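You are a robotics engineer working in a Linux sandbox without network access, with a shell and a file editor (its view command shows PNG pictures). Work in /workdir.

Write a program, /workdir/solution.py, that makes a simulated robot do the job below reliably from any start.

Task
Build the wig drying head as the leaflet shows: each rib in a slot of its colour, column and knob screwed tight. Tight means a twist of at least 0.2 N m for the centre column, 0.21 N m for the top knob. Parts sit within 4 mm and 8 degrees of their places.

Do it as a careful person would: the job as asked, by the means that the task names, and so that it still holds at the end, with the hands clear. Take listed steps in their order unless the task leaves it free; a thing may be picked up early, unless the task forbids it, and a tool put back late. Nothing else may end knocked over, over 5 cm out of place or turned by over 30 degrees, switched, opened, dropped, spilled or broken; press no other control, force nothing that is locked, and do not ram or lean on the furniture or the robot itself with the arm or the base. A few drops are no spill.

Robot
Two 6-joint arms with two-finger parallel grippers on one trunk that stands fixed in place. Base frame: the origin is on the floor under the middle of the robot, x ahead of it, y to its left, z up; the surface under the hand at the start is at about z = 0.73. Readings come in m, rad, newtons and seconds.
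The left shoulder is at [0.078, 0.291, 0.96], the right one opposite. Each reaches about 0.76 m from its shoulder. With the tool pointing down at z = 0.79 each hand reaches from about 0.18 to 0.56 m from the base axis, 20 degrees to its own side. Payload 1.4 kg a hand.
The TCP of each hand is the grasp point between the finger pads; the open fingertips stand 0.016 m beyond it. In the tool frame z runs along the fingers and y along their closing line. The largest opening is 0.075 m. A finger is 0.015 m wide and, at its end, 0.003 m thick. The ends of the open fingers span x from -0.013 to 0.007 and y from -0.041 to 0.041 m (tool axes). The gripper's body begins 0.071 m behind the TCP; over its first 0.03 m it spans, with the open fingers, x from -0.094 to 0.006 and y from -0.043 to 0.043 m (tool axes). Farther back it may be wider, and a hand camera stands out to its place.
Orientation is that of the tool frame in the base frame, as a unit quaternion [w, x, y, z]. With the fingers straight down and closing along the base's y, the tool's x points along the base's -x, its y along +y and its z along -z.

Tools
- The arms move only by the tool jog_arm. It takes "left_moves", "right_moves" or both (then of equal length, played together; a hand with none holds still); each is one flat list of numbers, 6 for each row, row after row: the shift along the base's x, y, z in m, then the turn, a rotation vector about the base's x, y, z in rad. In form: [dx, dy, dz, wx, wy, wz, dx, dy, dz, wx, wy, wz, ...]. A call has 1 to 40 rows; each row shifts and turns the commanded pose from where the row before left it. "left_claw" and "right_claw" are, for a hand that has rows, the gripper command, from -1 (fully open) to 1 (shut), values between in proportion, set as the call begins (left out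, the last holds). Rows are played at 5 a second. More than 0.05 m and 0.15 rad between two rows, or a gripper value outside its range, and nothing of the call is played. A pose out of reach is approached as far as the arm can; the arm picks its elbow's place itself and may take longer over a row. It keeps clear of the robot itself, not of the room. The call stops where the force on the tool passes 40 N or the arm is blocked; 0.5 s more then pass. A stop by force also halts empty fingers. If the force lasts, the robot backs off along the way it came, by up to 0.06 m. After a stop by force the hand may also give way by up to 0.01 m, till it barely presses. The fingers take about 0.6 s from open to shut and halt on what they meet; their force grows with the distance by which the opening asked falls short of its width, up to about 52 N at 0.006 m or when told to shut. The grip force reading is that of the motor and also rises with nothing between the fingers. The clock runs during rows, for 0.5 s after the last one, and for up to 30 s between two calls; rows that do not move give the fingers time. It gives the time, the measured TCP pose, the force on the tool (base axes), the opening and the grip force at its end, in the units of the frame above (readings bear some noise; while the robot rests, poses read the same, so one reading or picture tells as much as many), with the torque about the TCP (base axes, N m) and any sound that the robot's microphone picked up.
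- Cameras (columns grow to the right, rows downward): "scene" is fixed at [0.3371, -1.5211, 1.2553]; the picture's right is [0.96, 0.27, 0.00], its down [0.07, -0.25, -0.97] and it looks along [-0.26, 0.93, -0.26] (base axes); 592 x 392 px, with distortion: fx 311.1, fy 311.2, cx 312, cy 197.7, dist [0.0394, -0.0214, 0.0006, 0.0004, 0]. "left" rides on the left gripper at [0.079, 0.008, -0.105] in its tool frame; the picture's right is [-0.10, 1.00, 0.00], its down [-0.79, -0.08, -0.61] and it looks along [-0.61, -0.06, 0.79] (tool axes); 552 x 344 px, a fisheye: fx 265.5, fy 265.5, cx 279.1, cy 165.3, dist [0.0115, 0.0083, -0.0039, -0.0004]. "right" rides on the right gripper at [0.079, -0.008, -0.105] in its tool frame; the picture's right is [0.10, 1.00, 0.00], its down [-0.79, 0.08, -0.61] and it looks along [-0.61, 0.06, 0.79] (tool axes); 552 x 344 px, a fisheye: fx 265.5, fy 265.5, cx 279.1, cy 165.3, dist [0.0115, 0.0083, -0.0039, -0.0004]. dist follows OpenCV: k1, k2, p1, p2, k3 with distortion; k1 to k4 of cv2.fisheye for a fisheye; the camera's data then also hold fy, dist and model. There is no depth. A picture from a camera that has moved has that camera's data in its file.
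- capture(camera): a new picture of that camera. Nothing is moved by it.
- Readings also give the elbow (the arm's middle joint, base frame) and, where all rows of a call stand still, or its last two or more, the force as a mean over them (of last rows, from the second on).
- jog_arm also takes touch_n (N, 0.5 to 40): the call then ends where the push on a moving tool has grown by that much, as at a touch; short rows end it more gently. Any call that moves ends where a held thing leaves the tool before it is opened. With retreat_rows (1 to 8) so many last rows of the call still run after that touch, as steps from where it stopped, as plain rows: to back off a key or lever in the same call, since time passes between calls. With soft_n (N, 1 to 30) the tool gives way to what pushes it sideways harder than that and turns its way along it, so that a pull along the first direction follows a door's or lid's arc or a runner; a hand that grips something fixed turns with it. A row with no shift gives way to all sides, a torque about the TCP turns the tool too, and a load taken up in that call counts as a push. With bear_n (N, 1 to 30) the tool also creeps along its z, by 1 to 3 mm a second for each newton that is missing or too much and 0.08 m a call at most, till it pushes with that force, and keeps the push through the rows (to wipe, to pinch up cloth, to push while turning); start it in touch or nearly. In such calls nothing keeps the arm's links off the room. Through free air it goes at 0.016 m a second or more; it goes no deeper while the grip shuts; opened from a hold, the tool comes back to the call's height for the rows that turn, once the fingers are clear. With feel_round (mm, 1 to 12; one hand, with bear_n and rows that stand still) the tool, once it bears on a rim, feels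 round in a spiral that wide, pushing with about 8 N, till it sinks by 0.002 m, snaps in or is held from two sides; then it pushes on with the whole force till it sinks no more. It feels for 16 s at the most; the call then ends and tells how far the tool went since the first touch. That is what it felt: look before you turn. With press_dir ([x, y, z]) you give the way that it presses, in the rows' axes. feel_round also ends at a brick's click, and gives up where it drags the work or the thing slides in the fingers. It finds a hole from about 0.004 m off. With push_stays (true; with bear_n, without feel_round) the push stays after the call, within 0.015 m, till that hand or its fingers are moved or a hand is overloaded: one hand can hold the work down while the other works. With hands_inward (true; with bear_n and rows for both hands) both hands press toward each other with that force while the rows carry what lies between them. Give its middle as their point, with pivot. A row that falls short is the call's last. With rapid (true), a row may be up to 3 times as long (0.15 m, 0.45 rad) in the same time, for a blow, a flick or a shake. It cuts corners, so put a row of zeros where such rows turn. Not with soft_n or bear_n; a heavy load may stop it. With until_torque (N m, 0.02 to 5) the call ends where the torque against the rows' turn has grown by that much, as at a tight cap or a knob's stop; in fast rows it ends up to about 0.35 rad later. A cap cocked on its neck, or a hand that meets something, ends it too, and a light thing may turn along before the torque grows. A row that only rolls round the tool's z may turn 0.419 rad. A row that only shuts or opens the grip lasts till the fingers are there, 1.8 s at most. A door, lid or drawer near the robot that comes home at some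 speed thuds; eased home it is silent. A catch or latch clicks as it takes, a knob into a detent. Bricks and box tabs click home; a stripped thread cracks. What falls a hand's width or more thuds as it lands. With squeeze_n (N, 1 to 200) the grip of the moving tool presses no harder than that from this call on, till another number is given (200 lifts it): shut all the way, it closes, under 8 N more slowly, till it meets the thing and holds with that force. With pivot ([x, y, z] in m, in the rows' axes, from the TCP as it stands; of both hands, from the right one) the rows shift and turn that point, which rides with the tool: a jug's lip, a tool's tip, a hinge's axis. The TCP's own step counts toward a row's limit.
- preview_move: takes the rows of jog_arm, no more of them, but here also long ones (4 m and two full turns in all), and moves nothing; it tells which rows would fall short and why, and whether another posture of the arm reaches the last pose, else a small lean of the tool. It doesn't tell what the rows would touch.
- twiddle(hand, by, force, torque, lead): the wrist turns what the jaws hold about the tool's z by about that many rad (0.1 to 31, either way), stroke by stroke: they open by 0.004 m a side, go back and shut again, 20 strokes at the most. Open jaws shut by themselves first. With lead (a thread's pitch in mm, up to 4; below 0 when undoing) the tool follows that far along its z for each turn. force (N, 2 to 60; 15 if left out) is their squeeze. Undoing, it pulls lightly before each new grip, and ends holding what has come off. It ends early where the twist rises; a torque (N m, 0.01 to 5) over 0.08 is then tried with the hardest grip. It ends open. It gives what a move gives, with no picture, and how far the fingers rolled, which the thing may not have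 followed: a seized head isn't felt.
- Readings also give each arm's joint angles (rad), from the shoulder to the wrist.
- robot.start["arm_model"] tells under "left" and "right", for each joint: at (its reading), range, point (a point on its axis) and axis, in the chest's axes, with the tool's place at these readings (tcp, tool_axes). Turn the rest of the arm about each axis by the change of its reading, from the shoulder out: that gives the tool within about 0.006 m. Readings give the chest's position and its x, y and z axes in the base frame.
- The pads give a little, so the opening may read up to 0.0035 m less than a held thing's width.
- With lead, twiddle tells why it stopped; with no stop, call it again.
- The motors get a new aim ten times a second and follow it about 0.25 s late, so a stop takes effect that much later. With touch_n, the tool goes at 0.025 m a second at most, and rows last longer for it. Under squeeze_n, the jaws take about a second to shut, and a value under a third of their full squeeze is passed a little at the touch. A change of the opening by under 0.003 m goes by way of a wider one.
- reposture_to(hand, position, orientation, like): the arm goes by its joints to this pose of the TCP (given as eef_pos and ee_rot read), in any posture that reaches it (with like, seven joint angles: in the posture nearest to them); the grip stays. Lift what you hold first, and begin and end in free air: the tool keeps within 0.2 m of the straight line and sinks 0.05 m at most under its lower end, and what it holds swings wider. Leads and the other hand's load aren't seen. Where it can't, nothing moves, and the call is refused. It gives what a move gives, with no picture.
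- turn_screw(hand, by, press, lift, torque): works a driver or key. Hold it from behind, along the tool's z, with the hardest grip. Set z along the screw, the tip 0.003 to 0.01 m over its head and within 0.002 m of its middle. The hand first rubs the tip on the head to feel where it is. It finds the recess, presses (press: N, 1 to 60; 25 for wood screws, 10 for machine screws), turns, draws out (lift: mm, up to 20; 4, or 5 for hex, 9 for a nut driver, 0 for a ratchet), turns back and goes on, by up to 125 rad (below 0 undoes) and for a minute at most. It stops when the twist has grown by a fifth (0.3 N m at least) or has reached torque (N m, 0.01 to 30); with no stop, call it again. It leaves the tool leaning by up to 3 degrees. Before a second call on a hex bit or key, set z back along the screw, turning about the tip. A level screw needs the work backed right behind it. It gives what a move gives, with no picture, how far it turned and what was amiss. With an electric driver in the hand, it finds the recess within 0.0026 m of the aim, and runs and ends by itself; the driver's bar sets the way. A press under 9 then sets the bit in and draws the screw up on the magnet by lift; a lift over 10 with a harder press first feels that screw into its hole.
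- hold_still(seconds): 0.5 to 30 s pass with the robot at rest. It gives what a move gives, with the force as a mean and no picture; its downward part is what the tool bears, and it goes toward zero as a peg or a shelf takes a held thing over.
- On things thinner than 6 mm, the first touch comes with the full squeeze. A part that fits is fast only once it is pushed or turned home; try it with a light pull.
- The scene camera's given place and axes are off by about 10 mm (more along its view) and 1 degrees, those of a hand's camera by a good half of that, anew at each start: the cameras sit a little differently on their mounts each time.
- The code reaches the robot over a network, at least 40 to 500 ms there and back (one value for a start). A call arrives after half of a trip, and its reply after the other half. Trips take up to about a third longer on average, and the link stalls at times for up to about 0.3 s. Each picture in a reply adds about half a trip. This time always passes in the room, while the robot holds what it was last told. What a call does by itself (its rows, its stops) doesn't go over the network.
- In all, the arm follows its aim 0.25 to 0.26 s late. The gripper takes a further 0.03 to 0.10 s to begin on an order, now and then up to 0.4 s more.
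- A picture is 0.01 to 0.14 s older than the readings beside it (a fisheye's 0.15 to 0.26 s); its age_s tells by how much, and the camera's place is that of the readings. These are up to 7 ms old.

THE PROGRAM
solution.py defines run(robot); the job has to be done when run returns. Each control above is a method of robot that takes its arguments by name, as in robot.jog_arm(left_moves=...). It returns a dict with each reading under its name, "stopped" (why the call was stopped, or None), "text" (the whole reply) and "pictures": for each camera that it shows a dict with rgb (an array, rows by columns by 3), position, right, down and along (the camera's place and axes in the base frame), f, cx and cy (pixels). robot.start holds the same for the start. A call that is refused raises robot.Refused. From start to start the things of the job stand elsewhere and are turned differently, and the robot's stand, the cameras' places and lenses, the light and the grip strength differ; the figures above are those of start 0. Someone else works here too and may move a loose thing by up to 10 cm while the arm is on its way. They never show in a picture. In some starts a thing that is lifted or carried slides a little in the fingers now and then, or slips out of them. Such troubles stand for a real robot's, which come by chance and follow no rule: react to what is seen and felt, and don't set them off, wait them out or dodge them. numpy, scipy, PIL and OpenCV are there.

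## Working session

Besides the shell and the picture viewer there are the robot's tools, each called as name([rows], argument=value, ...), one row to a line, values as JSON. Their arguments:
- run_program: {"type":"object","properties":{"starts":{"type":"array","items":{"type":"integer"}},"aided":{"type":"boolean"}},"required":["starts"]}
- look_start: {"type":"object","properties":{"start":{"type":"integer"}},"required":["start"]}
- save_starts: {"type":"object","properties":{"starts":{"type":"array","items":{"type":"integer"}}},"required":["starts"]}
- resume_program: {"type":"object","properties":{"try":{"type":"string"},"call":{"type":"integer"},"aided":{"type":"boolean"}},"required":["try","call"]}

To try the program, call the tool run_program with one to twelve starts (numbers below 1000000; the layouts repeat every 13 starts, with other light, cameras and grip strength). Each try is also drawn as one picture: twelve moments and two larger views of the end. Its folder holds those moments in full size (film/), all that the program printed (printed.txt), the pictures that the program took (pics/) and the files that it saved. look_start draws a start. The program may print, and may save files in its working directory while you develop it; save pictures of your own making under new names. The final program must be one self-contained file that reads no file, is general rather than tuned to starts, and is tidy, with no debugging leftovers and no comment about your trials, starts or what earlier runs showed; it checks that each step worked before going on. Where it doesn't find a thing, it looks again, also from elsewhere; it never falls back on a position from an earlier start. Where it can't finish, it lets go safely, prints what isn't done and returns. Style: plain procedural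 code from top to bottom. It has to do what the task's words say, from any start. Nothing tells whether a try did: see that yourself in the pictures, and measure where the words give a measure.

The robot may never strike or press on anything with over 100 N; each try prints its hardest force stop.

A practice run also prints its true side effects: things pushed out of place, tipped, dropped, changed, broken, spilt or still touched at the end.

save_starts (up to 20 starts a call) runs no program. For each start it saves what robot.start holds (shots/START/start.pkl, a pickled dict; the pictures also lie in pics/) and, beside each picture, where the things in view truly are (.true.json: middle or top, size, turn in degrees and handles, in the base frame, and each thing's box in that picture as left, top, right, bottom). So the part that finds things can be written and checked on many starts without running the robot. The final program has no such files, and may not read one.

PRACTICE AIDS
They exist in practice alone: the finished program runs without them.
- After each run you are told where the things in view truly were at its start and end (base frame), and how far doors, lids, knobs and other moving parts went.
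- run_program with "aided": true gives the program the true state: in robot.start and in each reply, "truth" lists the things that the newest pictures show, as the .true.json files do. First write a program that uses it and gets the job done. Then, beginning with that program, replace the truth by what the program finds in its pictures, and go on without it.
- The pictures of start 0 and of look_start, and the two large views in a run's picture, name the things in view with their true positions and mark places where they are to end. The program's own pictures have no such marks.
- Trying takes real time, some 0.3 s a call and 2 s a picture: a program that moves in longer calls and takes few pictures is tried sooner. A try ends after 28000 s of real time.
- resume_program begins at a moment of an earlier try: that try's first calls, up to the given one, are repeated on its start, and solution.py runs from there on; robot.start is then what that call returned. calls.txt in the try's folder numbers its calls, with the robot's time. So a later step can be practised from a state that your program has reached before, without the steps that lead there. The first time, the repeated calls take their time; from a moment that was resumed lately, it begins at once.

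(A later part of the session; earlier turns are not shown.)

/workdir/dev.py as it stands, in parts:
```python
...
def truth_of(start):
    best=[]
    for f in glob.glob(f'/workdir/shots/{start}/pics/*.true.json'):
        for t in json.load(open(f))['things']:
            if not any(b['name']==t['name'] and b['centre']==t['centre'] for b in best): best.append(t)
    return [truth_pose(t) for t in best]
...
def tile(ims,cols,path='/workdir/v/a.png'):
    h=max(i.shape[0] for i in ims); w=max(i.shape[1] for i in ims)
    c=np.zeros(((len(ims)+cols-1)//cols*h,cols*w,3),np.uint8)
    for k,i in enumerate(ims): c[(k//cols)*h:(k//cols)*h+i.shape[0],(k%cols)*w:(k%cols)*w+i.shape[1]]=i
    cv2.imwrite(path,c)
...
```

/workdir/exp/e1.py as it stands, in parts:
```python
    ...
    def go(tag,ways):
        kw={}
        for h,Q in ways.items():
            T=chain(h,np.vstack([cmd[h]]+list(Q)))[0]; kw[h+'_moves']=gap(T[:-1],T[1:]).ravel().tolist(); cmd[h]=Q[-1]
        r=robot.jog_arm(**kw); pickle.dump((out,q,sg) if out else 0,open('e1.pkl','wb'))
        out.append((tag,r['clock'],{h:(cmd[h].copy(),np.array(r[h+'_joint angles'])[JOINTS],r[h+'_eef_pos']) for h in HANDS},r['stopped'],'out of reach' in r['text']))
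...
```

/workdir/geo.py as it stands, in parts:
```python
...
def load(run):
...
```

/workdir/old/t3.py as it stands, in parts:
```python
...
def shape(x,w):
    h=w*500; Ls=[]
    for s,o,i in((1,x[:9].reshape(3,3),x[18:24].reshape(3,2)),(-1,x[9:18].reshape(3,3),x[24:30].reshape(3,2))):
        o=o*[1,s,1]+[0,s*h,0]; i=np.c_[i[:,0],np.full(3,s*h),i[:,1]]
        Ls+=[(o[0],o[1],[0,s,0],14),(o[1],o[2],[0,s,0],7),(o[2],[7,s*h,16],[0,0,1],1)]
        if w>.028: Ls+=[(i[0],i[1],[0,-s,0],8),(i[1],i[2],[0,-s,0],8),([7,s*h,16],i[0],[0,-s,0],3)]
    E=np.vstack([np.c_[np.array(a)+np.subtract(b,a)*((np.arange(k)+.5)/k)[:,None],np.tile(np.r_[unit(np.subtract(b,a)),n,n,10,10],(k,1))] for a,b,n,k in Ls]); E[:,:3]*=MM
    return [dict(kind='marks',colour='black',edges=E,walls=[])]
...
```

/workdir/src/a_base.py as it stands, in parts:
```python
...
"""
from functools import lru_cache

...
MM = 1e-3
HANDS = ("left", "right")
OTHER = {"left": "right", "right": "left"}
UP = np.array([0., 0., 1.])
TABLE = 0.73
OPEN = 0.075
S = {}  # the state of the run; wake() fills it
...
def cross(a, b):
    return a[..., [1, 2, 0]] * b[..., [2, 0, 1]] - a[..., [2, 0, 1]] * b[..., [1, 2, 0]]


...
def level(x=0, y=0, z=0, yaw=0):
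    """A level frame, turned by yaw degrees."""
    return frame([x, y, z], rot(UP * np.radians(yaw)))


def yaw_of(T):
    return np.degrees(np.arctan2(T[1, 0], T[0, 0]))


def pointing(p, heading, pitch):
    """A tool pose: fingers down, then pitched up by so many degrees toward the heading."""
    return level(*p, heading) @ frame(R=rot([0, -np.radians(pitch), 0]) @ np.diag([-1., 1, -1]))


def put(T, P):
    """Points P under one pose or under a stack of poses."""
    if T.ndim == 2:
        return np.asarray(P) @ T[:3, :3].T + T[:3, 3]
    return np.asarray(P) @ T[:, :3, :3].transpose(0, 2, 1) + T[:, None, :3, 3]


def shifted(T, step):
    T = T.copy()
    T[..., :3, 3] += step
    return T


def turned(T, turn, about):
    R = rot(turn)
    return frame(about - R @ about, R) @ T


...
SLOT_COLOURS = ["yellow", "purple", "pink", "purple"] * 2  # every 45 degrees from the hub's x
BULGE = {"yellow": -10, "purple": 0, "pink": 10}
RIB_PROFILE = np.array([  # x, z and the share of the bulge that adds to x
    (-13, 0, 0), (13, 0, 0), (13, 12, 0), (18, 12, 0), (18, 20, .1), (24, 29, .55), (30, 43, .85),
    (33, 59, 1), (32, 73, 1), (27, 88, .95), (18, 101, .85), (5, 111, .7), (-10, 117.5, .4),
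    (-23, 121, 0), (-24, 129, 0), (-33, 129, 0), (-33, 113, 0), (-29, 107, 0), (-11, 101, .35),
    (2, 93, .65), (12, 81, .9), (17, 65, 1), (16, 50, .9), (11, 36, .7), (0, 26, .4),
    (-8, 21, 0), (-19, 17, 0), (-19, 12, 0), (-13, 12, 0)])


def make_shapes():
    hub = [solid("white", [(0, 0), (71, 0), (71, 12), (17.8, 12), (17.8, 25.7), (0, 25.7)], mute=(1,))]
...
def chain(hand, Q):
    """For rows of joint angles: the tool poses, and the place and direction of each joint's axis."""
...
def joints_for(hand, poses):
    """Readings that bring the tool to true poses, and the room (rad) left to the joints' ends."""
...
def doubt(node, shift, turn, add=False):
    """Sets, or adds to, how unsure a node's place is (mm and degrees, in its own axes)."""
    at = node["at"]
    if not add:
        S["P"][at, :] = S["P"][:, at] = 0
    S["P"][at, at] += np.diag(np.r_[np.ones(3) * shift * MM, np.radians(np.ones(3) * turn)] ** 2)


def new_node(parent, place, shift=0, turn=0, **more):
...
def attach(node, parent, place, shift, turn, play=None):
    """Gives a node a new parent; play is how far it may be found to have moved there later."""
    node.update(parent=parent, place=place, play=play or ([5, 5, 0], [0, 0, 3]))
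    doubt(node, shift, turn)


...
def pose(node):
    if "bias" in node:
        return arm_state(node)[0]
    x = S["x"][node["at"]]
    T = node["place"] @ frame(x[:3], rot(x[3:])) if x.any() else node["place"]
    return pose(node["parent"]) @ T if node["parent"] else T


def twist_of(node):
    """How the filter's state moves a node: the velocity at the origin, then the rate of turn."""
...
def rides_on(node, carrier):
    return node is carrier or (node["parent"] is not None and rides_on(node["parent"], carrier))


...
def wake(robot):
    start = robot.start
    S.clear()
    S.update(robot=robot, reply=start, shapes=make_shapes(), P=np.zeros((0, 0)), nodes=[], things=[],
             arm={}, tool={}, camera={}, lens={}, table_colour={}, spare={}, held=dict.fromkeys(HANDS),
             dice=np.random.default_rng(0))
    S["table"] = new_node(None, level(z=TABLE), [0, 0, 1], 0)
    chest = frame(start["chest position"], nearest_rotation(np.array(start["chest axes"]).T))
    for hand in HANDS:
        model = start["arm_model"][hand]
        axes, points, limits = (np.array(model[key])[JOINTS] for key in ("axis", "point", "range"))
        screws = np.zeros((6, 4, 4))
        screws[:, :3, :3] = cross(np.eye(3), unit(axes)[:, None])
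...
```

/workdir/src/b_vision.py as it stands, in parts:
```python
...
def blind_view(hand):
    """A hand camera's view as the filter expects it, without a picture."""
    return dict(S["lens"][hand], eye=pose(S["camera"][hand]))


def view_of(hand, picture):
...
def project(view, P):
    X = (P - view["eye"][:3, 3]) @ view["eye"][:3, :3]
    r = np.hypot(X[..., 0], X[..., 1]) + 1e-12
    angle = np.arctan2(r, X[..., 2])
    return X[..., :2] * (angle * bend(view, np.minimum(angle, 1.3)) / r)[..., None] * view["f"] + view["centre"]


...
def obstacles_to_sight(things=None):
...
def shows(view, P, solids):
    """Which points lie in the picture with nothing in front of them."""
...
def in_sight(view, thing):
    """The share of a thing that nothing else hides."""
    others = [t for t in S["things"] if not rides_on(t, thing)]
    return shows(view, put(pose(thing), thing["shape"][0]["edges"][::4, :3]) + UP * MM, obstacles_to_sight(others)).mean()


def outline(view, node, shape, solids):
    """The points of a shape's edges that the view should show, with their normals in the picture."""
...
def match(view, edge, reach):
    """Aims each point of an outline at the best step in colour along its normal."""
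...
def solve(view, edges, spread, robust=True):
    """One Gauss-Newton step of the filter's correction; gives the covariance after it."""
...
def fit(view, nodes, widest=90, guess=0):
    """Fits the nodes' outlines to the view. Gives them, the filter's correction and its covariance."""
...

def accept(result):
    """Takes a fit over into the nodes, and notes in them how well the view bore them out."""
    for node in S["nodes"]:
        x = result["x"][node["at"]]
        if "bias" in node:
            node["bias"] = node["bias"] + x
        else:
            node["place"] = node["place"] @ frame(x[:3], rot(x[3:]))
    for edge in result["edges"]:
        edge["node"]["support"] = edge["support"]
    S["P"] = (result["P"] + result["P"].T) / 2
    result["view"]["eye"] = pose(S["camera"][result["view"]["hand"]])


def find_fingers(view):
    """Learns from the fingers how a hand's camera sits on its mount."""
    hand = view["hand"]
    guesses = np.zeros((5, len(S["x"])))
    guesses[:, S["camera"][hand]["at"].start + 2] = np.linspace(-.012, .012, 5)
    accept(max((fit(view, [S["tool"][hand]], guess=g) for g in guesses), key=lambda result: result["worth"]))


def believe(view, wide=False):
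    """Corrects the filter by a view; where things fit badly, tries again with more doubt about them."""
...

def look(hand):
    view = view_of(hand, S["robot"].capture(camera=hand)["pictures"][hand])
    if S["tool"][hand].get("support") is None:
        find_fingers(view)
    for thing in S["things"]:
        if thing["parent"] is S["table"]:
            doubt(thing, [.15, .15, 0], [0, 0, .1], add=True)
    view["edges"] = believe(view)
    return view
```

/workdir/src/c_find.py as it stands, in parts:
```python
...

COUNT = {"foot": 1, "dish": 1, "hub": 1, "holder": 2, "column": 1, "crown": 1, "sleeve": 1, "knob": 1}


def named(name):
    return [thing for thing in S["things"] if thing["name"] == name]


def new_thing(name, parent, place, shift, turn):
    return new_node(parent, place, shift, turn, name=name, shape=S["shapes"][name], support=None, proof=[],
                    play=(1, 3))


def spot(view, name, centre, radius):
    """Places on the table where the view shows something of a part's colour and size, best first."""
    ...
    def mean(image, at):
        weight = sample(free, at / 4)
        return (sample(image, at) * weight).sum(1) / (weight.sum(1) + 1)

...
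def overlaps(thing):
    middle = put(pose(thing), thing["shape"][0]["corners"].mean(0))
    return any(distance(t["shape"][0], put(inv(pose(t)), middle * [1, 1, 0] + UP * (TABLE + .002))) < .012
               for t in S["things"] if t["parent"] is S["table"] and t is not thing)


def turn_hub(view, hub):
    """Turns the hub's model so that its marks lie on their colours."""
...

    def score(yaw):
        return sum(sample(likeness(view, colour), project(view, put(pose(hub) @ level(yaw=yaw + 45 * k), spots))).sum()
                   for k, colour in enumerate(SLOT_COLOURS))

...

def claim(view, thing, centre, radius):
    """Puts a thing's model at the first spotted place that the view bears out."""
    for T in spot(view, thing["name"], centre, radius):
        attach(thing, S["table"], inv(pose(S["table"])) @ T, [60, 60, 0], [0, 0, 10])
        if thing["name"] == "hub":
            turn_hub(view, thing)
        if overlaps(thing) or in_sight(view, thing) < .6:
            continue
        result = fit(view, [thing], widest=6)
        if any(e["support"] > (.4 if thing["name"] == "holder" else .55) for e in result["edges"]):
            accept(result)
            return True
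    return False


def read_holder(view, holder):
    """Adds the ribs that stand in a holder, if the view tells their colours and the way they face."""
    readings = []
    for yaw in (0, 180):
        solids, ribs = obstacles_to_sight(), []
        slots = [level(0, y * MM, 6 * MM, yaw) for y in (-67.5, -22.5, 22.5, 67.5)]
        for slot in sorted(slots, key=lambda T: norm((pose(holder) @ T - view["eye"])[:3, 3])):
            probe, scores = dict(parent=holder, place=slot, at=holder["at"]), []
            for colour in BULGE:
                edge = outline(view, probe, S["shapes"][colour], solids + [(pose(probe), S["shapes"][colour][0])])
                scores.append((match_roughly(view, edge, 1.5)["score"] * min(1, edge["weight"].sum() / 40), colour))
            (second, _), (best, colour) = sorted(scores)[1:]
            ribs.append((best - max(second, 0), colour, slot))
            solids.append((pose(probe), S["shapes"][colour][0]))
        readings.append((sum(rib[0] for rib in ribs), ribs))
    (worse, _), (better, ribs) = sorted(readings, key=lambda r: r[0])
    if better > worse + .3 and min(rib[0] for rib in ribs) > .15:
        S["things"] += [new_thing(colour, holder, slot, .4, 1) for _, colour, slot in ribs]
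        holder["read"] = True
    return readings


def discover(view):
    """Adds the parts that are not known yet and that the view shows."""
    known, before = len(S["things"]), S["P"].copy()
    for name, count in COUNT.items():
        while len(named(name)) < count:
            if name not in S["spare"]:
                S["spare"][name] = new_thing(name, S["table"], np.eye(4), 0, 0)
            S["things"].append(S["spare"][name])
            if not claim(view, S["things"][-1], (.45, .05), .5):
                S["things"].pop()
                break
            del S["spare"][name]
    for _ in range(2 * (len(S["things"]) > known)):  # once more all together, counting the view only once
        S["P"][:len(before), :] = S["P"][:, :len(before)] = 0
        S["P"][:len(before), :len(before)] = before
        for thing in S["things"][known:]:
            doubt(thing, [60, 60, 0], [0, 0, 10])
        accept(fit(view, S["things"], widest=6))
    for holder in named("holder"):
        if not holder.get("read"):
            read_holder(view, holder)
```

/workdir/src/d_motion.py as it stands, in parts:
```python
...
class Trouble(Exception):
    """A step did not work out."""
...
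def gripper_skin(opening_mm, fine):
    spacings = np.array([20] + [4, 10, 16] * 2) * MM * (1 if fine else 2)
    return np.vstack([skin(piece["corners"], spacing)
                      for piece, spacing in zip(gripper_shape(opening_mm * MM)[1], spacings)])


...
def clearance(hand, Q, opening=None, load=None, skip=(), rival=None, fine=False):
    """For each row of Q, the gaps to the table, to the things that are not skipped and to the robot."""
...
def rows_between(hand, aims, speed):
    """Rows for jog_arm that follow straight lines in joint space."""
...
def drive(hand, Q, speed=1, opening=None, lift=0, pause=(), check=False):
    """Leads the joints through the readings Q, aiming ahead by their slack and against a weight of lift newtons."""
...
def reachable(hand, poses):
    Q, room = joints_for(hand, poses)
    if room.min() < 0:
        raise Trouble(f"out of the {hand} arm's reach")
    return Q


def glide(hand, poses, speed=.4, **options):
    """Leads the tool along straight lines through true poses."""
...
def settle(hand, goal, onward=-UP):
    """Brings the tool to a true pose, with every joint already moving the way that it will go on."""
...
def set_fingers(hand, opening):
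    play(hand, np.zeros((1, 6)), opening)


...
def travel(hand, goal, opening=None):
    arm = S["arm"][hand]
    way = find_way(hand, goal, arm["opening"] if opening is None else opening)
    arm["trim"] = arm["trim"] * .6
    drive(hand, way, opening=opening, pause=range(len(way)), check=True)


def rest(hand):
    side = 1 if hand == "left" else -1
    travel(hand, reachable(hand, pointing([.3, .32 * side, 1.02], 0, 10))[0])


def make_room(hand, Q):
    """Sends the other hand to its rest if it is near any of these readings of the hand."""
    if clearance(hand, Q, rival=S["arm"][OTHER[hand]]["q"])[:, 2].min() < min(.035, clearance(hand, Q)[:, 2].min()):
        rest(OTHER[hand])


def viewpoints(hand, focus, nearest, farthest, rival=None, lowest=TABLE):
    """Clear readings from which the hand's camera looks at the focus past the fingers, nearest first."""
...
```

```bash
cd /workdir; python3 - <<'E'
s=open('src/b_vision.py').read()
s=s[:s.index('def look(')].rstrip()+'\n'
s=s.replace('''def accept(''','''def foresee(hand, nodes):
    """The filter's covariance as it would be after a look at the nodes."""
    view, solids = blind_view(hand), obstacles_to_sight()
    edges = [outline(view, node, node["shape"], solids) for node in nodes]
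    for edge in edges:
        edge.update(hit=project(view, put(pose(edge["node"]), edge["P"])), good=.7)
    return solve(view, [e for e in edges if e["weight"].sum() > 6], .6)


def accept(''')
open('src/b_vision.py','w').write(s)
s=open('src/a_base.py').read()
s=s.replace(" spare={},"," missing=[],")
open('src/a_base.py','w').write(s)
s=open('src/c_find.py').read()
s=s.replace('''COUNT = {"foot": 1, "dish": 1, "hub": 1, "holder": 2, "column": 1, "crown": 1, "sleeve": 1, "knob": 1}
''','''LOOSE = ("foot", "dish", "hub", "holder", "holder", "column", "crown", "sleeve", "knob")
ANYWHERE = ((.45, .05), .5)  # the middle and radius of the area within the hands' reach
''')
s=s.replace('''def new_thing(name, parent, place, shift, turn):
    return new_node(parent, place, shift, turn, name=name, shape=S["shapes"][name], support=None, proof=[],
                    play=(1, 3))''','''def new_thing(name, parent, place, shift=0, turn=0):
    return new_node(parent, place, shift, turn, name=name, shape=S["shapes"][name], support=None, proof=[],
                    play=(1, 3), area=ANYWHERE)


def without(things, thing):
    return [t for t in things if t is not thing]''')
old=s[s.index('def claim('):s.index('def read_holder')]
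new='''def claim(view, thing):
    """Puts a missing thing's model at the first spotted place that the view bears out."""
    last_yaw = yaw_of(pose(thing))
    S["things"].append(thing)
    for T in spot(view, thing["name"], *thing["area"]):
        T = T @ level(yaw=180 * round((last_yaw - yaw_of(T)) / 180) if thing["name"] == "holder" else last_yaw)
        attach(thing, S["table"], inv(pose(S["table"])) @ T, [60, 60, 0], [0, 0, 10])
        if thing["name"] == "hub":
            turn_hub(view, thing)
        if overlaps(thing) or in_sight(view, thing) < .6:
            continue
        result = fit(view, [thing], widest=6)
        if any(e["support"] > (.4 if thing["name"] == "holder" else .55) for e in result["edges"]):
            accept(result)
            thing["proof"] = [view["eye"][:3, 3]]
            S["missing"] = without(S["missing"], thing)
            return
    S["things"].pop()


'''
s=s.replace(old,new)
s=s.replace('''        holder["read"] = True
    return readings
''','''        holder["read"] = True
''')
s=s[:s.index('def discover')]+'''def discover(view):
    """Adds the missing things that the view shows."""
    known, before = len(S["things"]), S["P"].copy()
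    for thing in S["missing"]:
        claim(view, thing)
    for _ in range(2 * (len(S["things"]) > known)):  # once more all together, counting the view only once
        S["P"] = before.copy()
        for thing in S["things"][known:]:
            doubt(thing, [60, 60, 0], [0, 0, 10])
        accept(fit(view, S["things"], widest=6))
    for holder in named("holder"):
        if not holder.get("read"):
            read_holder(view, holder)


def lose(thing, radius):
    thing["area"] = (pose(thing)[:2, 3], radius) if len(thing["proof"]) > 1 else ANYWHERE
    S["things"] = without(S["things"], thing)
    S["missing"].append(thing)


def look(hand):
    """Takes a picture, corrects the filter by it and keeps count of the things on the table."""
    view = view_of(hand, S["robot"].capture(camera=hand)["pictures"][hand])
    if S["tool"][hand].get("support") is None:
        find_fingers(view)
    standing = [t for t in S["things"] if t["parent"] is S["table"]]
    for thing in standing:
        doubt(thing, [.15, .15, 0], [0, 0, .1], add=True)
    view["edges"] = believe(view)
    eye = view["eye"][:3, 3]
    for thing in standing:
        family = [e for e in view["edges"] if rides_on(e["node"], thing)]
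        if not family or norm(pose(thing)[:3, 3] - eye) > .55:
            continue
        support = np.average([e["support"] for e in family], weights=[e["weight"].sum() for e in family])
        if support > .5 and all(norm(eye - earlier) > .06 for earlier in thing["proof"][:2]):
            thing["proof"].append(eye)
        elif support < .25 and in_sight(view, thing) > .6:
            lose(thing, .13)
    discover(view)
    return view


def read_post(views):
    """Finds how the foot's flat post is turned, from views that the filter has already taken in."""
    foot, post = named("foot")[0], S["shapes"]["post"]
    solids = obstacles_to_sight(without(S["things"], foot))

    def score(yaw):
        probe, total = dict(parent=foot, place=level(yaw=yaw), at=foot["at"]), 0
        for view in views:
            edge = outline(view, probe, post, solids[:1] + solids[15:] + view["fingers"])
            match(view, edge, 2.5)
            miss = ((project(view, put(pose(probe), edge["P"])) - edge["hit"]) * edge["normal"]).sum(1)
            worth = edge["weight"] * edge["good"]
            total += max(np.sum(worth * np.exp(-((miss - shift * edge["normal"] @ edge["normal"][0]) / .5) ** 2))
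                         for shift in np.arange(-1, 1.1, .25)) / edge["weight"].sum() ** .5 if len(miss) else 0
        return total

    foot["place"] = foot["place"] @ level(yaw=max(range(0, 180, 3), key=score))
    doubt(foot, [1, 1, 0], [0, 0, 2.5])
    foot["shape"] = [foot["shape"][0], post[0], foot["shape"][2]]
'''
s=s.replace("solids[:1] + solids[15:] + view[\"fingers\"]","view[\"solids\"]").replace('''    solids = obstacles_to_sight(without(S["things"], foot))

    def score(yaw):
        probe, total''','''
    def score(yaw):
        probe, total''')
open('src/c_find.py','w').write(s)
E
cat > src/e_search.py <<'E'


# ---------------------------------------------------------------- looking around

@contextmanager
def imagining(readings):
    """Lets the models of the arms stand at other readings for a while."""
    real, P = {hand: S["arm"][hand]["q"] for hand in readings}, S["P"].copy()
    for hand, q in readings.items():
        S["arm"][hand]["q"] = q
    yield
    for hand, q in real.items():
        S["arm"][hand]["q"] = q
    S["P"] = P


def look_at(hand, points, nearest=.27, farthest=.38, lowest=.93, avoid=()):
    """Looks from a place that shows as many of the points as can be, away from the places in avoid."""
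    def worth(q):
        with imagining({hand: q}):
            view = blind_view(hand)
            share = shows(view, points, obstacles_to_sight()).mean()
        fresh = min([norm(view["eye"][:3, 3] - eye) for eye in avoid] + [.15]) / .15
        return share + fresh - .1 * np.abs(q - S["arm"][hand]["q"]).max()

    Q = viewpoints(hand, points.mean(0), nearest, farthest, lowest=lowest)[:40]
    if not len(Q):
        raise Trouble(f"no place for the {hand} hand to look from")
    travel(hand, max(Q, key=worth), OPEN if S["held"][hand] is None else None)
    return look(hand)


def find_all(tries=12):
    """Looks, from ever new places, until every loose thing has been seen from two of them."""
    tried = []
    for attempt in range(tries):
        unsure = [t for t in S["things"] if t["parent"] is S["table"]
                  and (len(t["proof"]) < 2 or (t["name"] == "holder" and not t.get("read")))]
        if unsure and (attempt % 3 < 2 or not S["missing"]):
            thing = unsure[attempt // 3 % len(unsure)]
            points = put(pose(thing), thing["shape"][0]["edges"][::6, :3] * 1.1) + UP * .002
        elif S["missing"]:
            thing = S["missing"][attempt % len(S["missing"])]
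            centre, radius = thing["area"] = ANYWHERE if attempt > 4 else thing["area"]
            centre = np.clip(centre + S["dice"].uniform(-1, 1, 2) * max(radius - .15, 0), [.2, -.4], [.75, .5])
            points = np.c_[centre + S["dice"].uniform(-.11, .11, (80, 2)), np.full(80, TABLE + .02)]
        else:
            return
        side = points[:, 1].mean() + S["dice"].uniform(-.1, .1)
        try:
            view = look_at("left" if side > 0 else "right", points, .27, .42, avoid=tried + thing["proof"][:1])
            tried.append(view["eye"][:3, 3])
        except Trouble as trouble:
            print(trouble)


def survey():
    """Scans the table from above with both hands, then makes sure of what has been seen."""
    S["missing"] = [new_thing(name, S["table"], np.eye(4)) for name in LOOSE]
    for hand in HANDS:
        side = 1 if hand == "left" else -1
        if S["arm"][hand]["state"][0][1, 3] * side < .1:
            rest(hand)
    for hand, *place in (("left", (.26, .19, 1.02), -15, 0), ("left", (.27, .44, 1.02), -55, -5),
                         ("right", (.37, -.15, 1.02), 20, 10), ("right", (.46, -.3, 1), 5, 15)):
        travel(hand, reachable(hand, pointing(*place))[0], OPEN)
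        look(hand)
    find_all(20)


def the(name):
    if not named(name):
        raise Trouble(f"the {name} is not to be found")
    return named(name)[0]


def inspect_post():
    foot, views = the("foot"), []
    points = put(pose(foot), [(x, y, z) for x in (-.012, .012) for y in (-.012, .012) for z in (.04, .07, .1)])
    for hand in HANDS:
        views.append(look_at(hand, points, .19, .25, TABLE + .1))
        views[-1]["solids"] = obstacles_to_sight(without(S["things"], foot))
    read_post(views)
E
cat > src/f_handle.py <<'E'


# ---------------------------------------------------------------- choosing how to hold a part

PINCH = level(z=-.009)  # from the point that the fingertips close on to the tool
ROUND = {"dish": (15.5, 33), "sleeve": (29, 32), "hub": (23.5, 35.6), "column": (85, 24.7), "crown": (9.5, 67.6),
         "knob": (10.5, 30)}  # the height at which a part is gripped and its width there, in mm
SPINS = range(0, 360, 15)
# For each part: what it goes onto, the height of its seat there, the heights above the seat at which it
# first touches and at which it is free, and the height of its own mouth, in mm.
MOUNTS = {"dish": ("foot", 13, 85.3, 99, 0), "sleeve": ("foot", 30.7, 67.6, 81.3, 0), "hub": ("foot", 70.7, 27.6, 41.3, 0),
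          "column": ("foot", 97, 15, 15, 0), "crown": ("column", 96.8, 18.2, 25, 7), "knob": ("column", 109.6, 12.4, 12.4, 0),
          **dict.fromkeys(BULGE, ("hub", 0, 12, 12, 0))}
THREADED = {"column": .3, "knob": .31}  # the twist to aim for, in N m


def grips(name):
    """Ways to hold a part: tool poses in its own axes, the width between the fingers, and a cost for each."""
    if name in ROUND:
        height, width = ROUND[name]
        ways = [(pointing([0, 0, height * MM], spin, pitch), abs(pitch) / 150)
                for pitch in range(-20, 101, 10) for spin in SPINS]
    else:
        width, ways = 5, []
        profile = RIB_PROFILE[:, :2] + np.outer(RIB_PROFILE[:, 2], [BULGE[name], 0])
        for outer, inner in RIB_SPANS:
            x, z = (profile[outer] + profile[inner]) / 2 * MM
            ways += [(pointing([x, 0, z], heading, pitch) @ level(z=.004), z * 4 + abs(pitch) / 300)
                     for heading in (0, 180) for pitch in range(-20, 101, 10)]
    return np.array([way[0] for way in ways]) @ PINCH, width * MM, np.array([way[1] for way in ways])


def opening_for(width):
    return min(OPEN, width + .016)


def drawn_back(T, length=.045):
    return T @ level(z=-length)


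def standing_cost(hand, poses, opening, aim):
    """A cost for each stack of poses that the hand is to pass through, the first being at the thing aimed for."""
    Q, room = joints_for(hand, poses)
    Q, room = Q.reshape(len(poses), -1, 6), room.reshape(len(poses), -1).min(1)
    cost = np.where(room > .04, .06 / np.maximum(room, .04), np.inf)
    for k in range(Q.shape[1]):
        good = np.flatnonzero(cost < np.inf)
        if len(good):
            gaps = clearance(hand, Q[good, k], opening, np.zeros((0, 3)), skip=aim, fine=k == 0)
            cost[good] += np.where((gaps > [.0005, .0012, 0]).all(1), (.003 / (gaps[:, 1:] + .002)).sum(1), np.inf)
    return cost


def pick_cost(hand, thing, G, width):
    T = pose(thing) @ G
    return standing_cost(hand, np.stack([T, drawn_back(T), shifted(T, UP * .022)], 1), opening_for(width), [])


def place_cost(hand, thing, seats, G, width):
    """The cost of mounting a part, for each grip and each of its seats."""
    base, _, _, free, _ = MOUNTS[thing["name"]]
    T = (pose(the(base)) @ np.array(seats)[None] @ G[:, None]).reshape(-1, 4, 4)
    cost = np.full(len(T), np.inf)
    upright = T[:, 2, 2] < (-.997 if thing["name"] in THREADED else .2)
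    T = T[upright]
    if len(T):
        poses = np.stack([T, drawn_back(T, .035), shifted(T, UP * (free * MM + .015))], 1)
        cost[upright] = standing_cost(hand, poses, min(OPEN, width + .008), [thing])
    return cost.reshape(len(G), -1)


def apart(held, G, width):
    """How near the two grippers come if one holds a part by the grip held and the other takes it by each of G."""
    points = gripper_skin(round(opening_for(width) / MM), False)
    points = np.vstack([points, [(.1, 0, -.11), (.08, 0, -.085), (0, 0, -.2)]])
    tree = cKDTree(np.vstack([put(held, points), put(drawn_back(held), points)]))
    return np.minimum(*(tree.query(put(T, points), distance_upper_bound=.05)[0].min(1) for T in (G, drawn_back(G))))


def meeting(giver, held, grip, width):
    """Readings of both arms at which a part can change hands, with a cost; None if there are none."""
    taker, dice = OTHER[giver], S["dice"]
    side = 1 if giver == "left" else -1
    spots = dice.uniform([.3, -.16, .9, -130, -10, -25], [.5, .16, 1.08, 60, 90, 25], (500, 6))
    T = np.array([pointing([x, y, z], heading * side, pitch) @ level(yaw=roll) for x, y, z, heading, pitch, roll in spots])
    U = T @ inv(held) @ grip
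    near = (U[:, 2, 2] < .1) & (U[:, 1, 2] * side > -.5)
    T, U = T[near], U[near]
    if not len(T):
        return None
    (QT, room_t), (QU, room_u) = joints_for(giver, T), joints_for(taker, U)
    room = np.minimum(room_t, room_u)
    order = np.argsort(.2 / np.maximum(room, .01) + .2 * np.abs(QT - S["arm"][giver]["q"]).max(1) + 9 * (room < .15))
    for k in order[:12]:
        back, room_back = joints_for(taker, drawn_back(U[k]))
        if min(room[k], room_back[0], joints_for(giver, drawn_back(T[k]))[1][0]) < .15:
            continue
        gaps = np.vstack([clearance(giver, QT[k]), clearance(taker, np.vstack([QU[k], back]), opening_for(width))])
        if (gaps > [.04, .03, .015]).all():
            with imagining({giver: QT[k]}):
                if clearance(taker, QU[k], opening_for(width), rival=QT[k])[0, 2] > .002:
                    return QT[k], QU[k]
    return None


def choose(thing, seats):
    """Plans the hands and grips that take a part to a seat: a list of one (hand, grip) or, with a hand-over, two."""
    G, width, liking = grips(thing["name"])
    picks = {hand: pick_cost(hand, thing, G, width) + liking / 2 + thing.get(hand, 0) for hand in HANDS}
    places = {hand: place_cost(hand, thing, seats, G, width).min(1) + liking for hand in HANDS}
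    if thing["name"] in ROUND and thing["name"] != "hub":  # a round part may end turned any way
        places = {hand: np.repeat(cost.reshape(-1, len(SPINS)).min(1), len(SPINS)) for hand, cost in places.items()}
    hand = min(HANDS, key=lambda h: (picks[h] + places[h]).min())
    if (picks[hand] + places[hand]).min() < np.inf:
        return [(hand, G[np.argmin(picks[hand] + places[hand])])]
    pairs = []
    for giver in HANDS:
        takes = np.flatnonzero(places[OTHER[giver]] < np.inf)
        for first in np.argsort(picks[giver])[:10] if len(takes) else ():
            if picks[giver][first] < np.inf:
                room = apart(G[first], G[takes], width)
                pairs += [(picks[giver][first] + places[OTHER[giver]][second] + .03 / min(gap, .05), giver, first, second)
                          for second, gap in zip(takes, room) if gap > .02]
    for _, giver, first, second in sorted(pairs)[:30]:
        if meeting(giver, G[first], G[second], width) is not None:
            return [(giver, G[first]), (OTHER[giver], G[second])]
    raise Trouble(f"no way to take the {thing['name']} to its place")


# ---------------------------------------------------------------- taking and letting go

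def in_view(thing):
    return any(thing is t for t in S["things"]) and (thing["support"] or 0) > .4


def close_in(hand, thing, grip, width, eyes):
    """Brings the open fingers round a part by sight and shuts them."""
    tool = S["tool"][hand]
    planned = pose(thing) @ grip
    standoff = reachable(hand, drawn_back(planned))[0]
    travel(hand, standoff, opening_for(width))
    for length in (.02, 0):
        seen = False
        for eye in eyes:
            look(eye)
            seen |= in_view(thing)
        if not seen or norm(gap(planned, pose(thing) @ grip)[:3]) > .015:
            glide(hand, [drawn_back(pose(tool), .01)])
            raise Trouble(f"the {thing['name']} is not where it was")
        goal = drawn_back(pose(thing) @ grip, length)
        glide(hand, [goal], .35)
    for _ in range(3):
        if norm(gap(pose(tool), goal)[:3]) < .0012:
            break
        S["arm"][hand]["trim"] += .7 * (S["arm"][hand]["goal"] - S["arm"][hand]["q"])
        drive(hand, reachable(hand, goal))
    set_fingers(hand, 0)
    if abs(S["arm"][hand]["opening"] + .001 - width) > .0035:
        set_fingers(hand, opening_for(width))
        glide(hand, [drawn_back(pose(tool))])
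        raise Trouble(f"the fingers did not close on the {thing['name']}")
    place = inv(pose(tool)) @ pose(thing)
    place[1, 3] = inv(grip)[1, 3]
    attach(thing, tool, place, 1.2, 1.2, play=(5, 7))
    S["held"][hand] = thing


def relax(hand):
    """Takes the push off the hand, so that it stays where it is when it lets go."""
    arm = S["arm"][hand]
    rows = rows_between(hand, [arm["aim"], arm["q"] + arm["trim"]], 1)
    arm.update(aim=arm["q"] + arm["trim"], goal=arm["q"], lead=np.zeros(6))
    play(hand, rows)


def let_go(hand, extra=.012):
    S["held"][hand] = None
    set_fingers(hand, min(OPEN, S["arm"][hand]["opening"] + extra))
    glide(hand, [drawn_back(pose(S["tool"][hand]), .035)])


def check_hold(hand, width):
    if abs(S["arm"][hand]["opening"] + .001 - width) > .0035:
        raise Trouble(f"the {S['held'][hand]['name']} has slipped from the fingers")


def pick(hand, thing, grip):
    width = grips(thing["name"])[1]
    make_room(hand, reachable(hand, [pose(thing) @ grip, drawn_back(pose(thing) @ grip)]))
    close_in(hand, thing, grip, width, [hand])
    relax(hand)
    glide(hand, [shifted(pose(S["tool"][hand]), UP * .024)], .25)
    check_hold(hand, width)


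def hand_over(giver, thing, grip):
    taker, width = OTHER[giver], grips(thing["name"])[1]
    readings = meeting(giver, inv(thing["place"]), grip, width) or meeting(giver, inv(thing["place"]), grip, width)
    if readings is None:
        raise Trouble("no place to change hands")
    make_room(giver, readings[0])
    travel(giver, readings[0])
    close_in(taker, thing, grip, width, [taker])
    relax(taker)
    let_go(giver, .016)
    check_hold(taker, width)


# ---------------------------------------------------------------- mounting

def watch(observer, thing, base, readings):
    """Brings the free hand's camera to where it best tells how the held part stands to its base."""
    worker = OTHER[observer]
    nodes = [t for t in S["things"] if rides_on(t, the("foot"))] + [thing]

    def unsure(q):
        with imagining({worker: readings[0], observer: q}):
            S["P"] = expected.copy()
            P = foresee(observer, nodes)
            mouth = pose(thing)[:3, 3]
            twist = twist_of(thing) - twist_of(base)
            A = np.vstack([twist[:3] + cross(twist[3:].T, mouth).T, twist[3:] * .02])
            spread = np.diag(A @ P @ A.T) @ [1, 1, .3, 1, 1, thing["name"] not in ROUND or thing["name"] == "hub"]
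        return np.sqrt(spread) + .03 * MM * np.abs(q - S["arm"][observer]["q"]).max()

    with imagining({worker: readings[0]}):
        for node in (thing, *S["tool"].values()):
            doubt(node, 2, .8, add=True)
        expected, focus = foresee(worker, nodes), pose(thing)[:3, 3] + UP * .015
    Q = viewpoints(observer, focus, .19, .29, readings)
    if not len(Q):
        raise Trouble(f"no place for the {observer} hand to watch from")
    travel(observer, min(Q[::1 + len(Q) // 30], key=unsure), OPEN)


def over_seat(thing, base, seat, height, lean=0, tilt=0, offset=0):
    """The tool pose that holds a part so many mm above its seat, tilted and set off toward the yaw lean."""
    mouth = UP * MOUNTS[thing["name"]][4] * MM
    toward = level(yaw=lean)[:3, 0]
    T = turned(np.eye(4), cross(UP, toward) * np.radians(tilt), mouth)
    return pose(base) @ seat @ shifted(T, (UP * height + toward * offset) * MM) @ inv(thing["place"])


def standing(thing, base, seat):
    """Where a part's mouth is, in mm from its seat, and by how many degrees the part leans there."""
    T = inv(pose(base) @ seat) @ pose(thing)
    mouth = UP * MOUNTS[thing["name"]][4] * MM
    return (put(T, mouth) - mouth) / MM, np.degrees(np.arccos(min(1, T[2, 2])))


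def line_up(hand, thing, goal):
    """Brings the held part to a pose by sight of both cameras; goal() gives the tool pose for it."""
    def miss():
        step = gap(pose(thing), goal() @ thing["place"])
        return max(norm(step[:2]), abs(step[2]) / 3, norm(step[3:]) * .035)

    for attempt in range(4):
        for _ in range(3):
            settle(hand, goal())
            if miss() < .0007:
                break
        look(OTHER[hand])
        seen = in_view(thing)
        look(hand)
        if not seen and not in_view(thing):
            raise Trouble(f"the {thing['name']} is not seen in the fingers")
        if miss() < .0009:
            return


def thread_in(hand, thing, base, seat):
    """Starts a part into its seat: tilted, one side dips in and is drawn against its stop, then it is set upright."""
    name = thing["name"]
    touch = MOUNTS[name][2]
    peg = name in BULGE
    lean = {"hub": 35, "dish": 0, "sleeve": 0}.get(name, 40 if peg else 0) - (0 if peg else yaw_of(seat))
    for attempt in range(6):
        tilt, offset = (8, -2) if peg else (7, 2)
        pull = -np.sign(offset) * 7

        def at(height, tilt, offset):
            return over_seat(thing, base, seat, touch + height, lean, tilt, offset)

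        line_up(hand, thing, lambda: at(6, tilt, offset))
        glide(hand, [at(-3, tilt, offset)], .15)
        glide(hand, [at(-4, tilt, pull), at(-7, 0, pull), at(-9, 0, 0)], .15)
        if standing(thing, base, seat)[0][2] < touch - 3.5:
            return
        relax(hand)
        glide(hand, [shifted(pose(S["tool"][hand]), UP * .008)])
        lean += 180 if attempt % 2 else 0
    raise Trouble(f"the {name} does not go in")


def mount(hand, thing, seats):
    name = thing["name"]
    base, free = the(MOUNTS[name][0]), MOUNTS[name][3]
    if name in ROUND and name != "hub":
        seats = [seats[0] @ level(yaw=spin) for spin in SPINS]
    cost = place_cost(hand, thing, seats, inv(thing["place"])[None], S["arm"][hand]["opening"] + .001)[0]
    if cost.min() == np.inf:
        raise Trouble(f"the {name} cannot be mounted as it is held")
    seat = seats[np.argmin(cost)]
    readings = reachable(hand, [over_seat(thing, base, seat, h) for h in (MOUNTS[name][2] + 6, free + 15, 0)]
                         + [drawn_back(over_seat(thing, base, seat, 0), .035)])
    watch(OTHER[hand], thing, base, readings)
    travel(hand, readings[1])
    look(OTHER[hand])
    look(hand)
    thread_in(hand, thing, base, seat)
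    glide(hand, [over_seat(thing, base, seat, -5)], .25)
    relax(hand)
    attach(thing, base, seat, 1, 1.5, play=(2, 3))
    let_go(hand)
    look(OTHER[hand])
    off, lean = standing(thing, base, seat)
    if not in_view(thing) or norm(off) > 2.5 or lean > 5:
        raise Trouble(f"the {name} does not sit in its place")


def free_seats(name):
    if name not in BULGE:
        return [level(z=MOUNTS[name][1] * MM, yaw=yaw) for yaw in ((0, 180) if name == "hub" else (0,))]
    hub = the("hub")
    seats = [level(yaw=45 * k) @ level(SLOT_RADIUS) for k, colour in enumerate(SLOT_COLOURS) if colour == name]
    return [T for T in seats if not any(t["parent"] is hub and norm((t["place"] - T)[:2, 3]) < .015 for t in S["things"])]


def install(thing):
    seats = free_seats(thing["name"])
    plan = choose(thing, seats)
    pick(plan[0][0], thing, plan[0][1])
    if len(plan) > 1:
        hand_over(plan[0][0], thing, plan[1][1])
    mount(plan[-1][0], thing, seats)


# ---------------------------------------------------------------- bringing the foot within reach of both hands

WORKPLACE = np.array([.315, .035])
FOOT_WEIGHT = 13  # newtons


def bring_foot():
    """Carries the foot, just clear of the table, to where both hands reach over the finished head."""
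    foot = the("foot")
    here = pose(foot)
    bearing = np.degrees(np.arctan2(*(WORKPLACE - S["arm"]["left"]["base"][:2])[::-1]))
    turn = (bearing - yaw_of(here)) % 45 - 22.5
    goal = level(*WORKPLACE, TABLE, yaw_of(here) + turn)
    G = np.array([pointing([0, 0, .075], heading, pitch) @ PINCH for heading in range(0, 360, 90) for pitch in range(0, 51, 5)])
    widths, pitches = np.repeat([.014, .009] * 2, 11), np.tile(range(0, 51, 5), 4)
    costs = {}
    for hand in HANDS:
        costs[hand] = standing_cost(hand, np.stack([here @ G, drawn_back(here @ G)], 1), .03, []) + pitches / 60
        costs[hand] += standing_cost(hand, np.stack([goal @ G, drawn_back(goal @ G)], 1), .03, [foot])
    hand = min(HANDS, key=lambda h: costs[h].min())
    if costs[hand].min() == np.inf:
        raise Trouble("no way to carry the foot")
    grip, width = G[np.argmin(costs[hand])], widths[np.argmin(costs[hand])]
    tool = S["tool"][hand]
    make_room(hand, reachable(hand, [here @ grip, goal @ grip]))
    close_in(hand, foot, grip, width, [hand])
    relax(hand)
    held = pose(tool)
    there = goal @ inv(foot["place"])
    glide(hand, [shifted(held, UP * .012)], .2, lift=FOOT_WEIGHT)
    glide(hand, [shifted(there, UP * .012)], .3, lift=FOOT_WEIGHT)
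    glide(hand, [there], .2)
    relax(hand)
    T = pose(foot)
    attach(foot, S["table"], inv(pose(S["table"])) @ level(T[0, 3], T[1, 3], TABLE, yaw_of(T)), [4, 4, 0], [0, 0, 2])
    let_go(hand, .016)
    look(hand)
E
cat > src/g_run.py <<'E'


# ---------------------------------------------------------------- the job

def next_rib():
    ribs = [t for t in S["things"] if t["name"] in BULGE and t["parent"] is not the("hub")]
    return min(ribs, key=lambda t: min(norm((pose(t)[:3, 3] - arm["base"])[:2]) for arm in S["arm"].values()))


STEPS = ["post", "dish", "foot", "sleeve", "hub", "column"] + ["rib"] * 8 + ["crown", "knob"]


def do(step):
    find_all()
    if step == "post":
        inspect_post()
    elif step == "foot":
        bring_foot()
    else:
        install(next_rib() if step == "rib" else the(step))


def run(robot):
    wake(robot)
    survey()
    for step in STEPS:
        do(step)
E
python3 - <<'E'
s=open('/workdir/src/a_base.py').read()
s=s.replace("from functools import lru_cache","from contextlib import contextmanager\nfrom functools import lru_cache")
s=s.replace('''    (-8, 21, 0), (-19, 17, 0), (-19, 12, 0), (-13, 12, 0)])
''','''    (-8, 21, 0), (-19, 17, 0), (-19, 12, 0), (-13, 12, 0)])
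RIB_SPANS = [(6, 22), (8, 21), (9, 20), (11, 19), (12, 18), (13, 17)]  # pairs of corners across the band
SLOT_RADIUS = .0495
''')
open('/workdir/src/a_base.py','w').write(s)
s=open('/workdir/src/e_search.py').read()
s=s.replace('''S["arm"][hand]["state"][0][1, 3]''','''pose(S["tool"][hand])[1, 3]''')
open('/workdir/src/e_search.py','w').write(s)
E
cat > fake.py <<'E'
"""planner test: kinematic fake robot, perfect knowledge"""
from dev import *
import traceback
class Fake:
    class Refused(Exception): pass
    def __init__(s,start): s.start=start; s.clock=0; s.calls=0; s.looks=0; s.open={h:.075 for h in HANDS}; s.width=None
    def preview_move(s,**k): return {'text':'ok'}
    def jog_arm(s,**k):
        s.calls+=1; r={'stopped':None,'text':''}
        for h in HANDS:
            a=S['arm'][h]; q=a['q']
            if h+'_moves' in k:
                rows=np.reshape(k[h+'_moves'],(-1,6)); s.clock+=len(rows)*.2+.8
                assert norm(rows[:,:3],axis=1).max()<=.05 and norm(rows[:,3:],axis=1).max()<=.15
                q=a['goal']
            if h+'_claw' in k:
                s.open[h]=(1-k[h+'_claw'])/2*OPEN or s.width-.001
            T=chain(h,q[None])[0][0]; x,y,z,w=Rotation.from_matrix(T[:3,:3]).as_quat()
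            r.update({h+'_joint angles':np.insert(q,2,0),h+'_eef_pos':T[:3,3],h+'_ee_rot':[w,x,y,z],h+'_opening':s.open[h]})
        return r
def look(hand):
    S['robot'].looks+=1
    for t in S['things']: t['support']=1
    S['P']=S['P']*.3
    return blind_view(hand)
def read_post(v):
    f=the('foot'); f['shape']=[f['shape'][0],S['shapes']['post'][0],f['shape'][2]]
_ci=close_in
def close_in(hand,thing,grip,width,eyes):
    S['robot'].width=width; T=pose(thing)@grip; q=joints_for(hand,T)
    print('   take',hand[0],thing['name'],'at',(grip[:3,3]*1e3).round(),'pitch %.0f head %.0f'%(np.degrees(np.arccos(-T[2,2])),np.degrees(np.arctan2(T[1,2]-T[1,0],T[0,2]-T[0,0]))),T[:3,3],'room',q[1],flush=True)
    _ci(hand,thing,grip,width,eyes)
_ti=thread_in
def thread_in(hand,thing,base,seat):
    T=over_seat(thing,base,seat,0); q=joints_for(hand,T); o=pose(S['camera'][OTHER[hand]])[:3,3]-pose(thing)[:3,3]
    print('   put ',hand[0],'slot %.0f'%yaw_of(pose(base)@seat),'pitch %.0f head %.0f'%(np.degrees(np.arccos(-T[2,2])),np.degrees(np.arctan2(T[1,2]-T[1,0],T[0,2]-T[0,0]))),'room',q[1],'gaps',clearance(hand,q[0],load=np.zeros((0,3)),fine=True)[0]*1e3,'eye',o*1e3,flush=True)
    _ti(hand,thing,base,seat)
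def setup(k):
    s=pickle.load(open(f'shots/{k}/start.pkl','rb')); R=Fake(s); wake(R); tr=truth_of(k)
    add_=[(n,T) for n,T in tr if n not in BULGE and n!='holder']
    if not any(n=='knob' for n,_ in add_): add_.append(('knob',level(.18,.42,TABLE)))
    if not any(n=='sleeve' for n,_ in add_): add_.append(('sleeve',level(.22,.30,TABLE)))
    for n,T in add_:
        t=new_thing(n,S['table'],inv(pose(S['table']))@T,[1,1,0],[0,0,1]); t['proof']=[0,0]; S['things'].append(t)
    for side in (1,-1):
        ribs=[(n,T) for n,T in tr if n in BULGE and T[1,3]*side>.1*side]
        assert len(ribs)==4,(k,side,len(ribs))
        H=level(*np.mean([T[:2,3] for _,T in ribs],0),TABLE,yaw_of(ribs[0][1]))
        h=new_thing('holder',S['table'],inv(pose(S['table']))@H,[1,1,0],[0,0,1]); h.update(proof=[0,0],read=True); S['things'].append(h)
        S['things']+=[new_thing(n,h,inv(H)@T,.4,1) for n,T in ribs]
    return R
if __name__=='__main__':
  for k in map(int,sys.argv[1:]):
    R=setup(k); t0=time.time()
    try:
        for st in STEPS:
            t1=time.time(); c=R.clock; do(st); print(k,st,'cpu %.1f sim %.0f'%(time.time()-t1,R.clock-c),flush=True)
    except Trouble as e: print('TROUBLE',k,st,e); print(''.join(traceback.format_tb(e.__traceback__)[-4:]))
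    print('total',k,'cpu %.0f sim %.0f calls %d looks %d'%(time.time()-t0,R.clock,R.calls,R.looks))
E
python3 fake.py 0
```

```text
Traceback (most recent call last):
  File "/workdir/fake.py", line 57, in <module>
    t1=time.time(); c=R.clock; do(st); print(k,st,'cpu %.1f sim %.0f'%(time.time()-t1,R.clock-c),flush=True)
                               ~~^^^^
  File "/workdir/src/g_run.py", line 16, in do
    inspect_post()
    ~~~~~~~~~~~~^^
  File "/workdir/src/e_search.py", line 81, in inspect_post
    views.append(look_at(hand, points, .19, .25, TABLE + .1))
                 ~~~~~~~^^^^^^^^^^^^^^^^^^^^^^^^^^^^^^^^^^^^
  File "/workdir/src/e_search.py", line 30, in look_at
    return look(hand)
  File "/workdir/src/c_find.py", line 142, in look
    view = view_of(hand, S["robot"].capture(camera=hand)["pictures"][hand])
                         ^^^^^^^^^^^^^^^^^^
AttributeError: 'Fake' object has no attribute 'capture'
```

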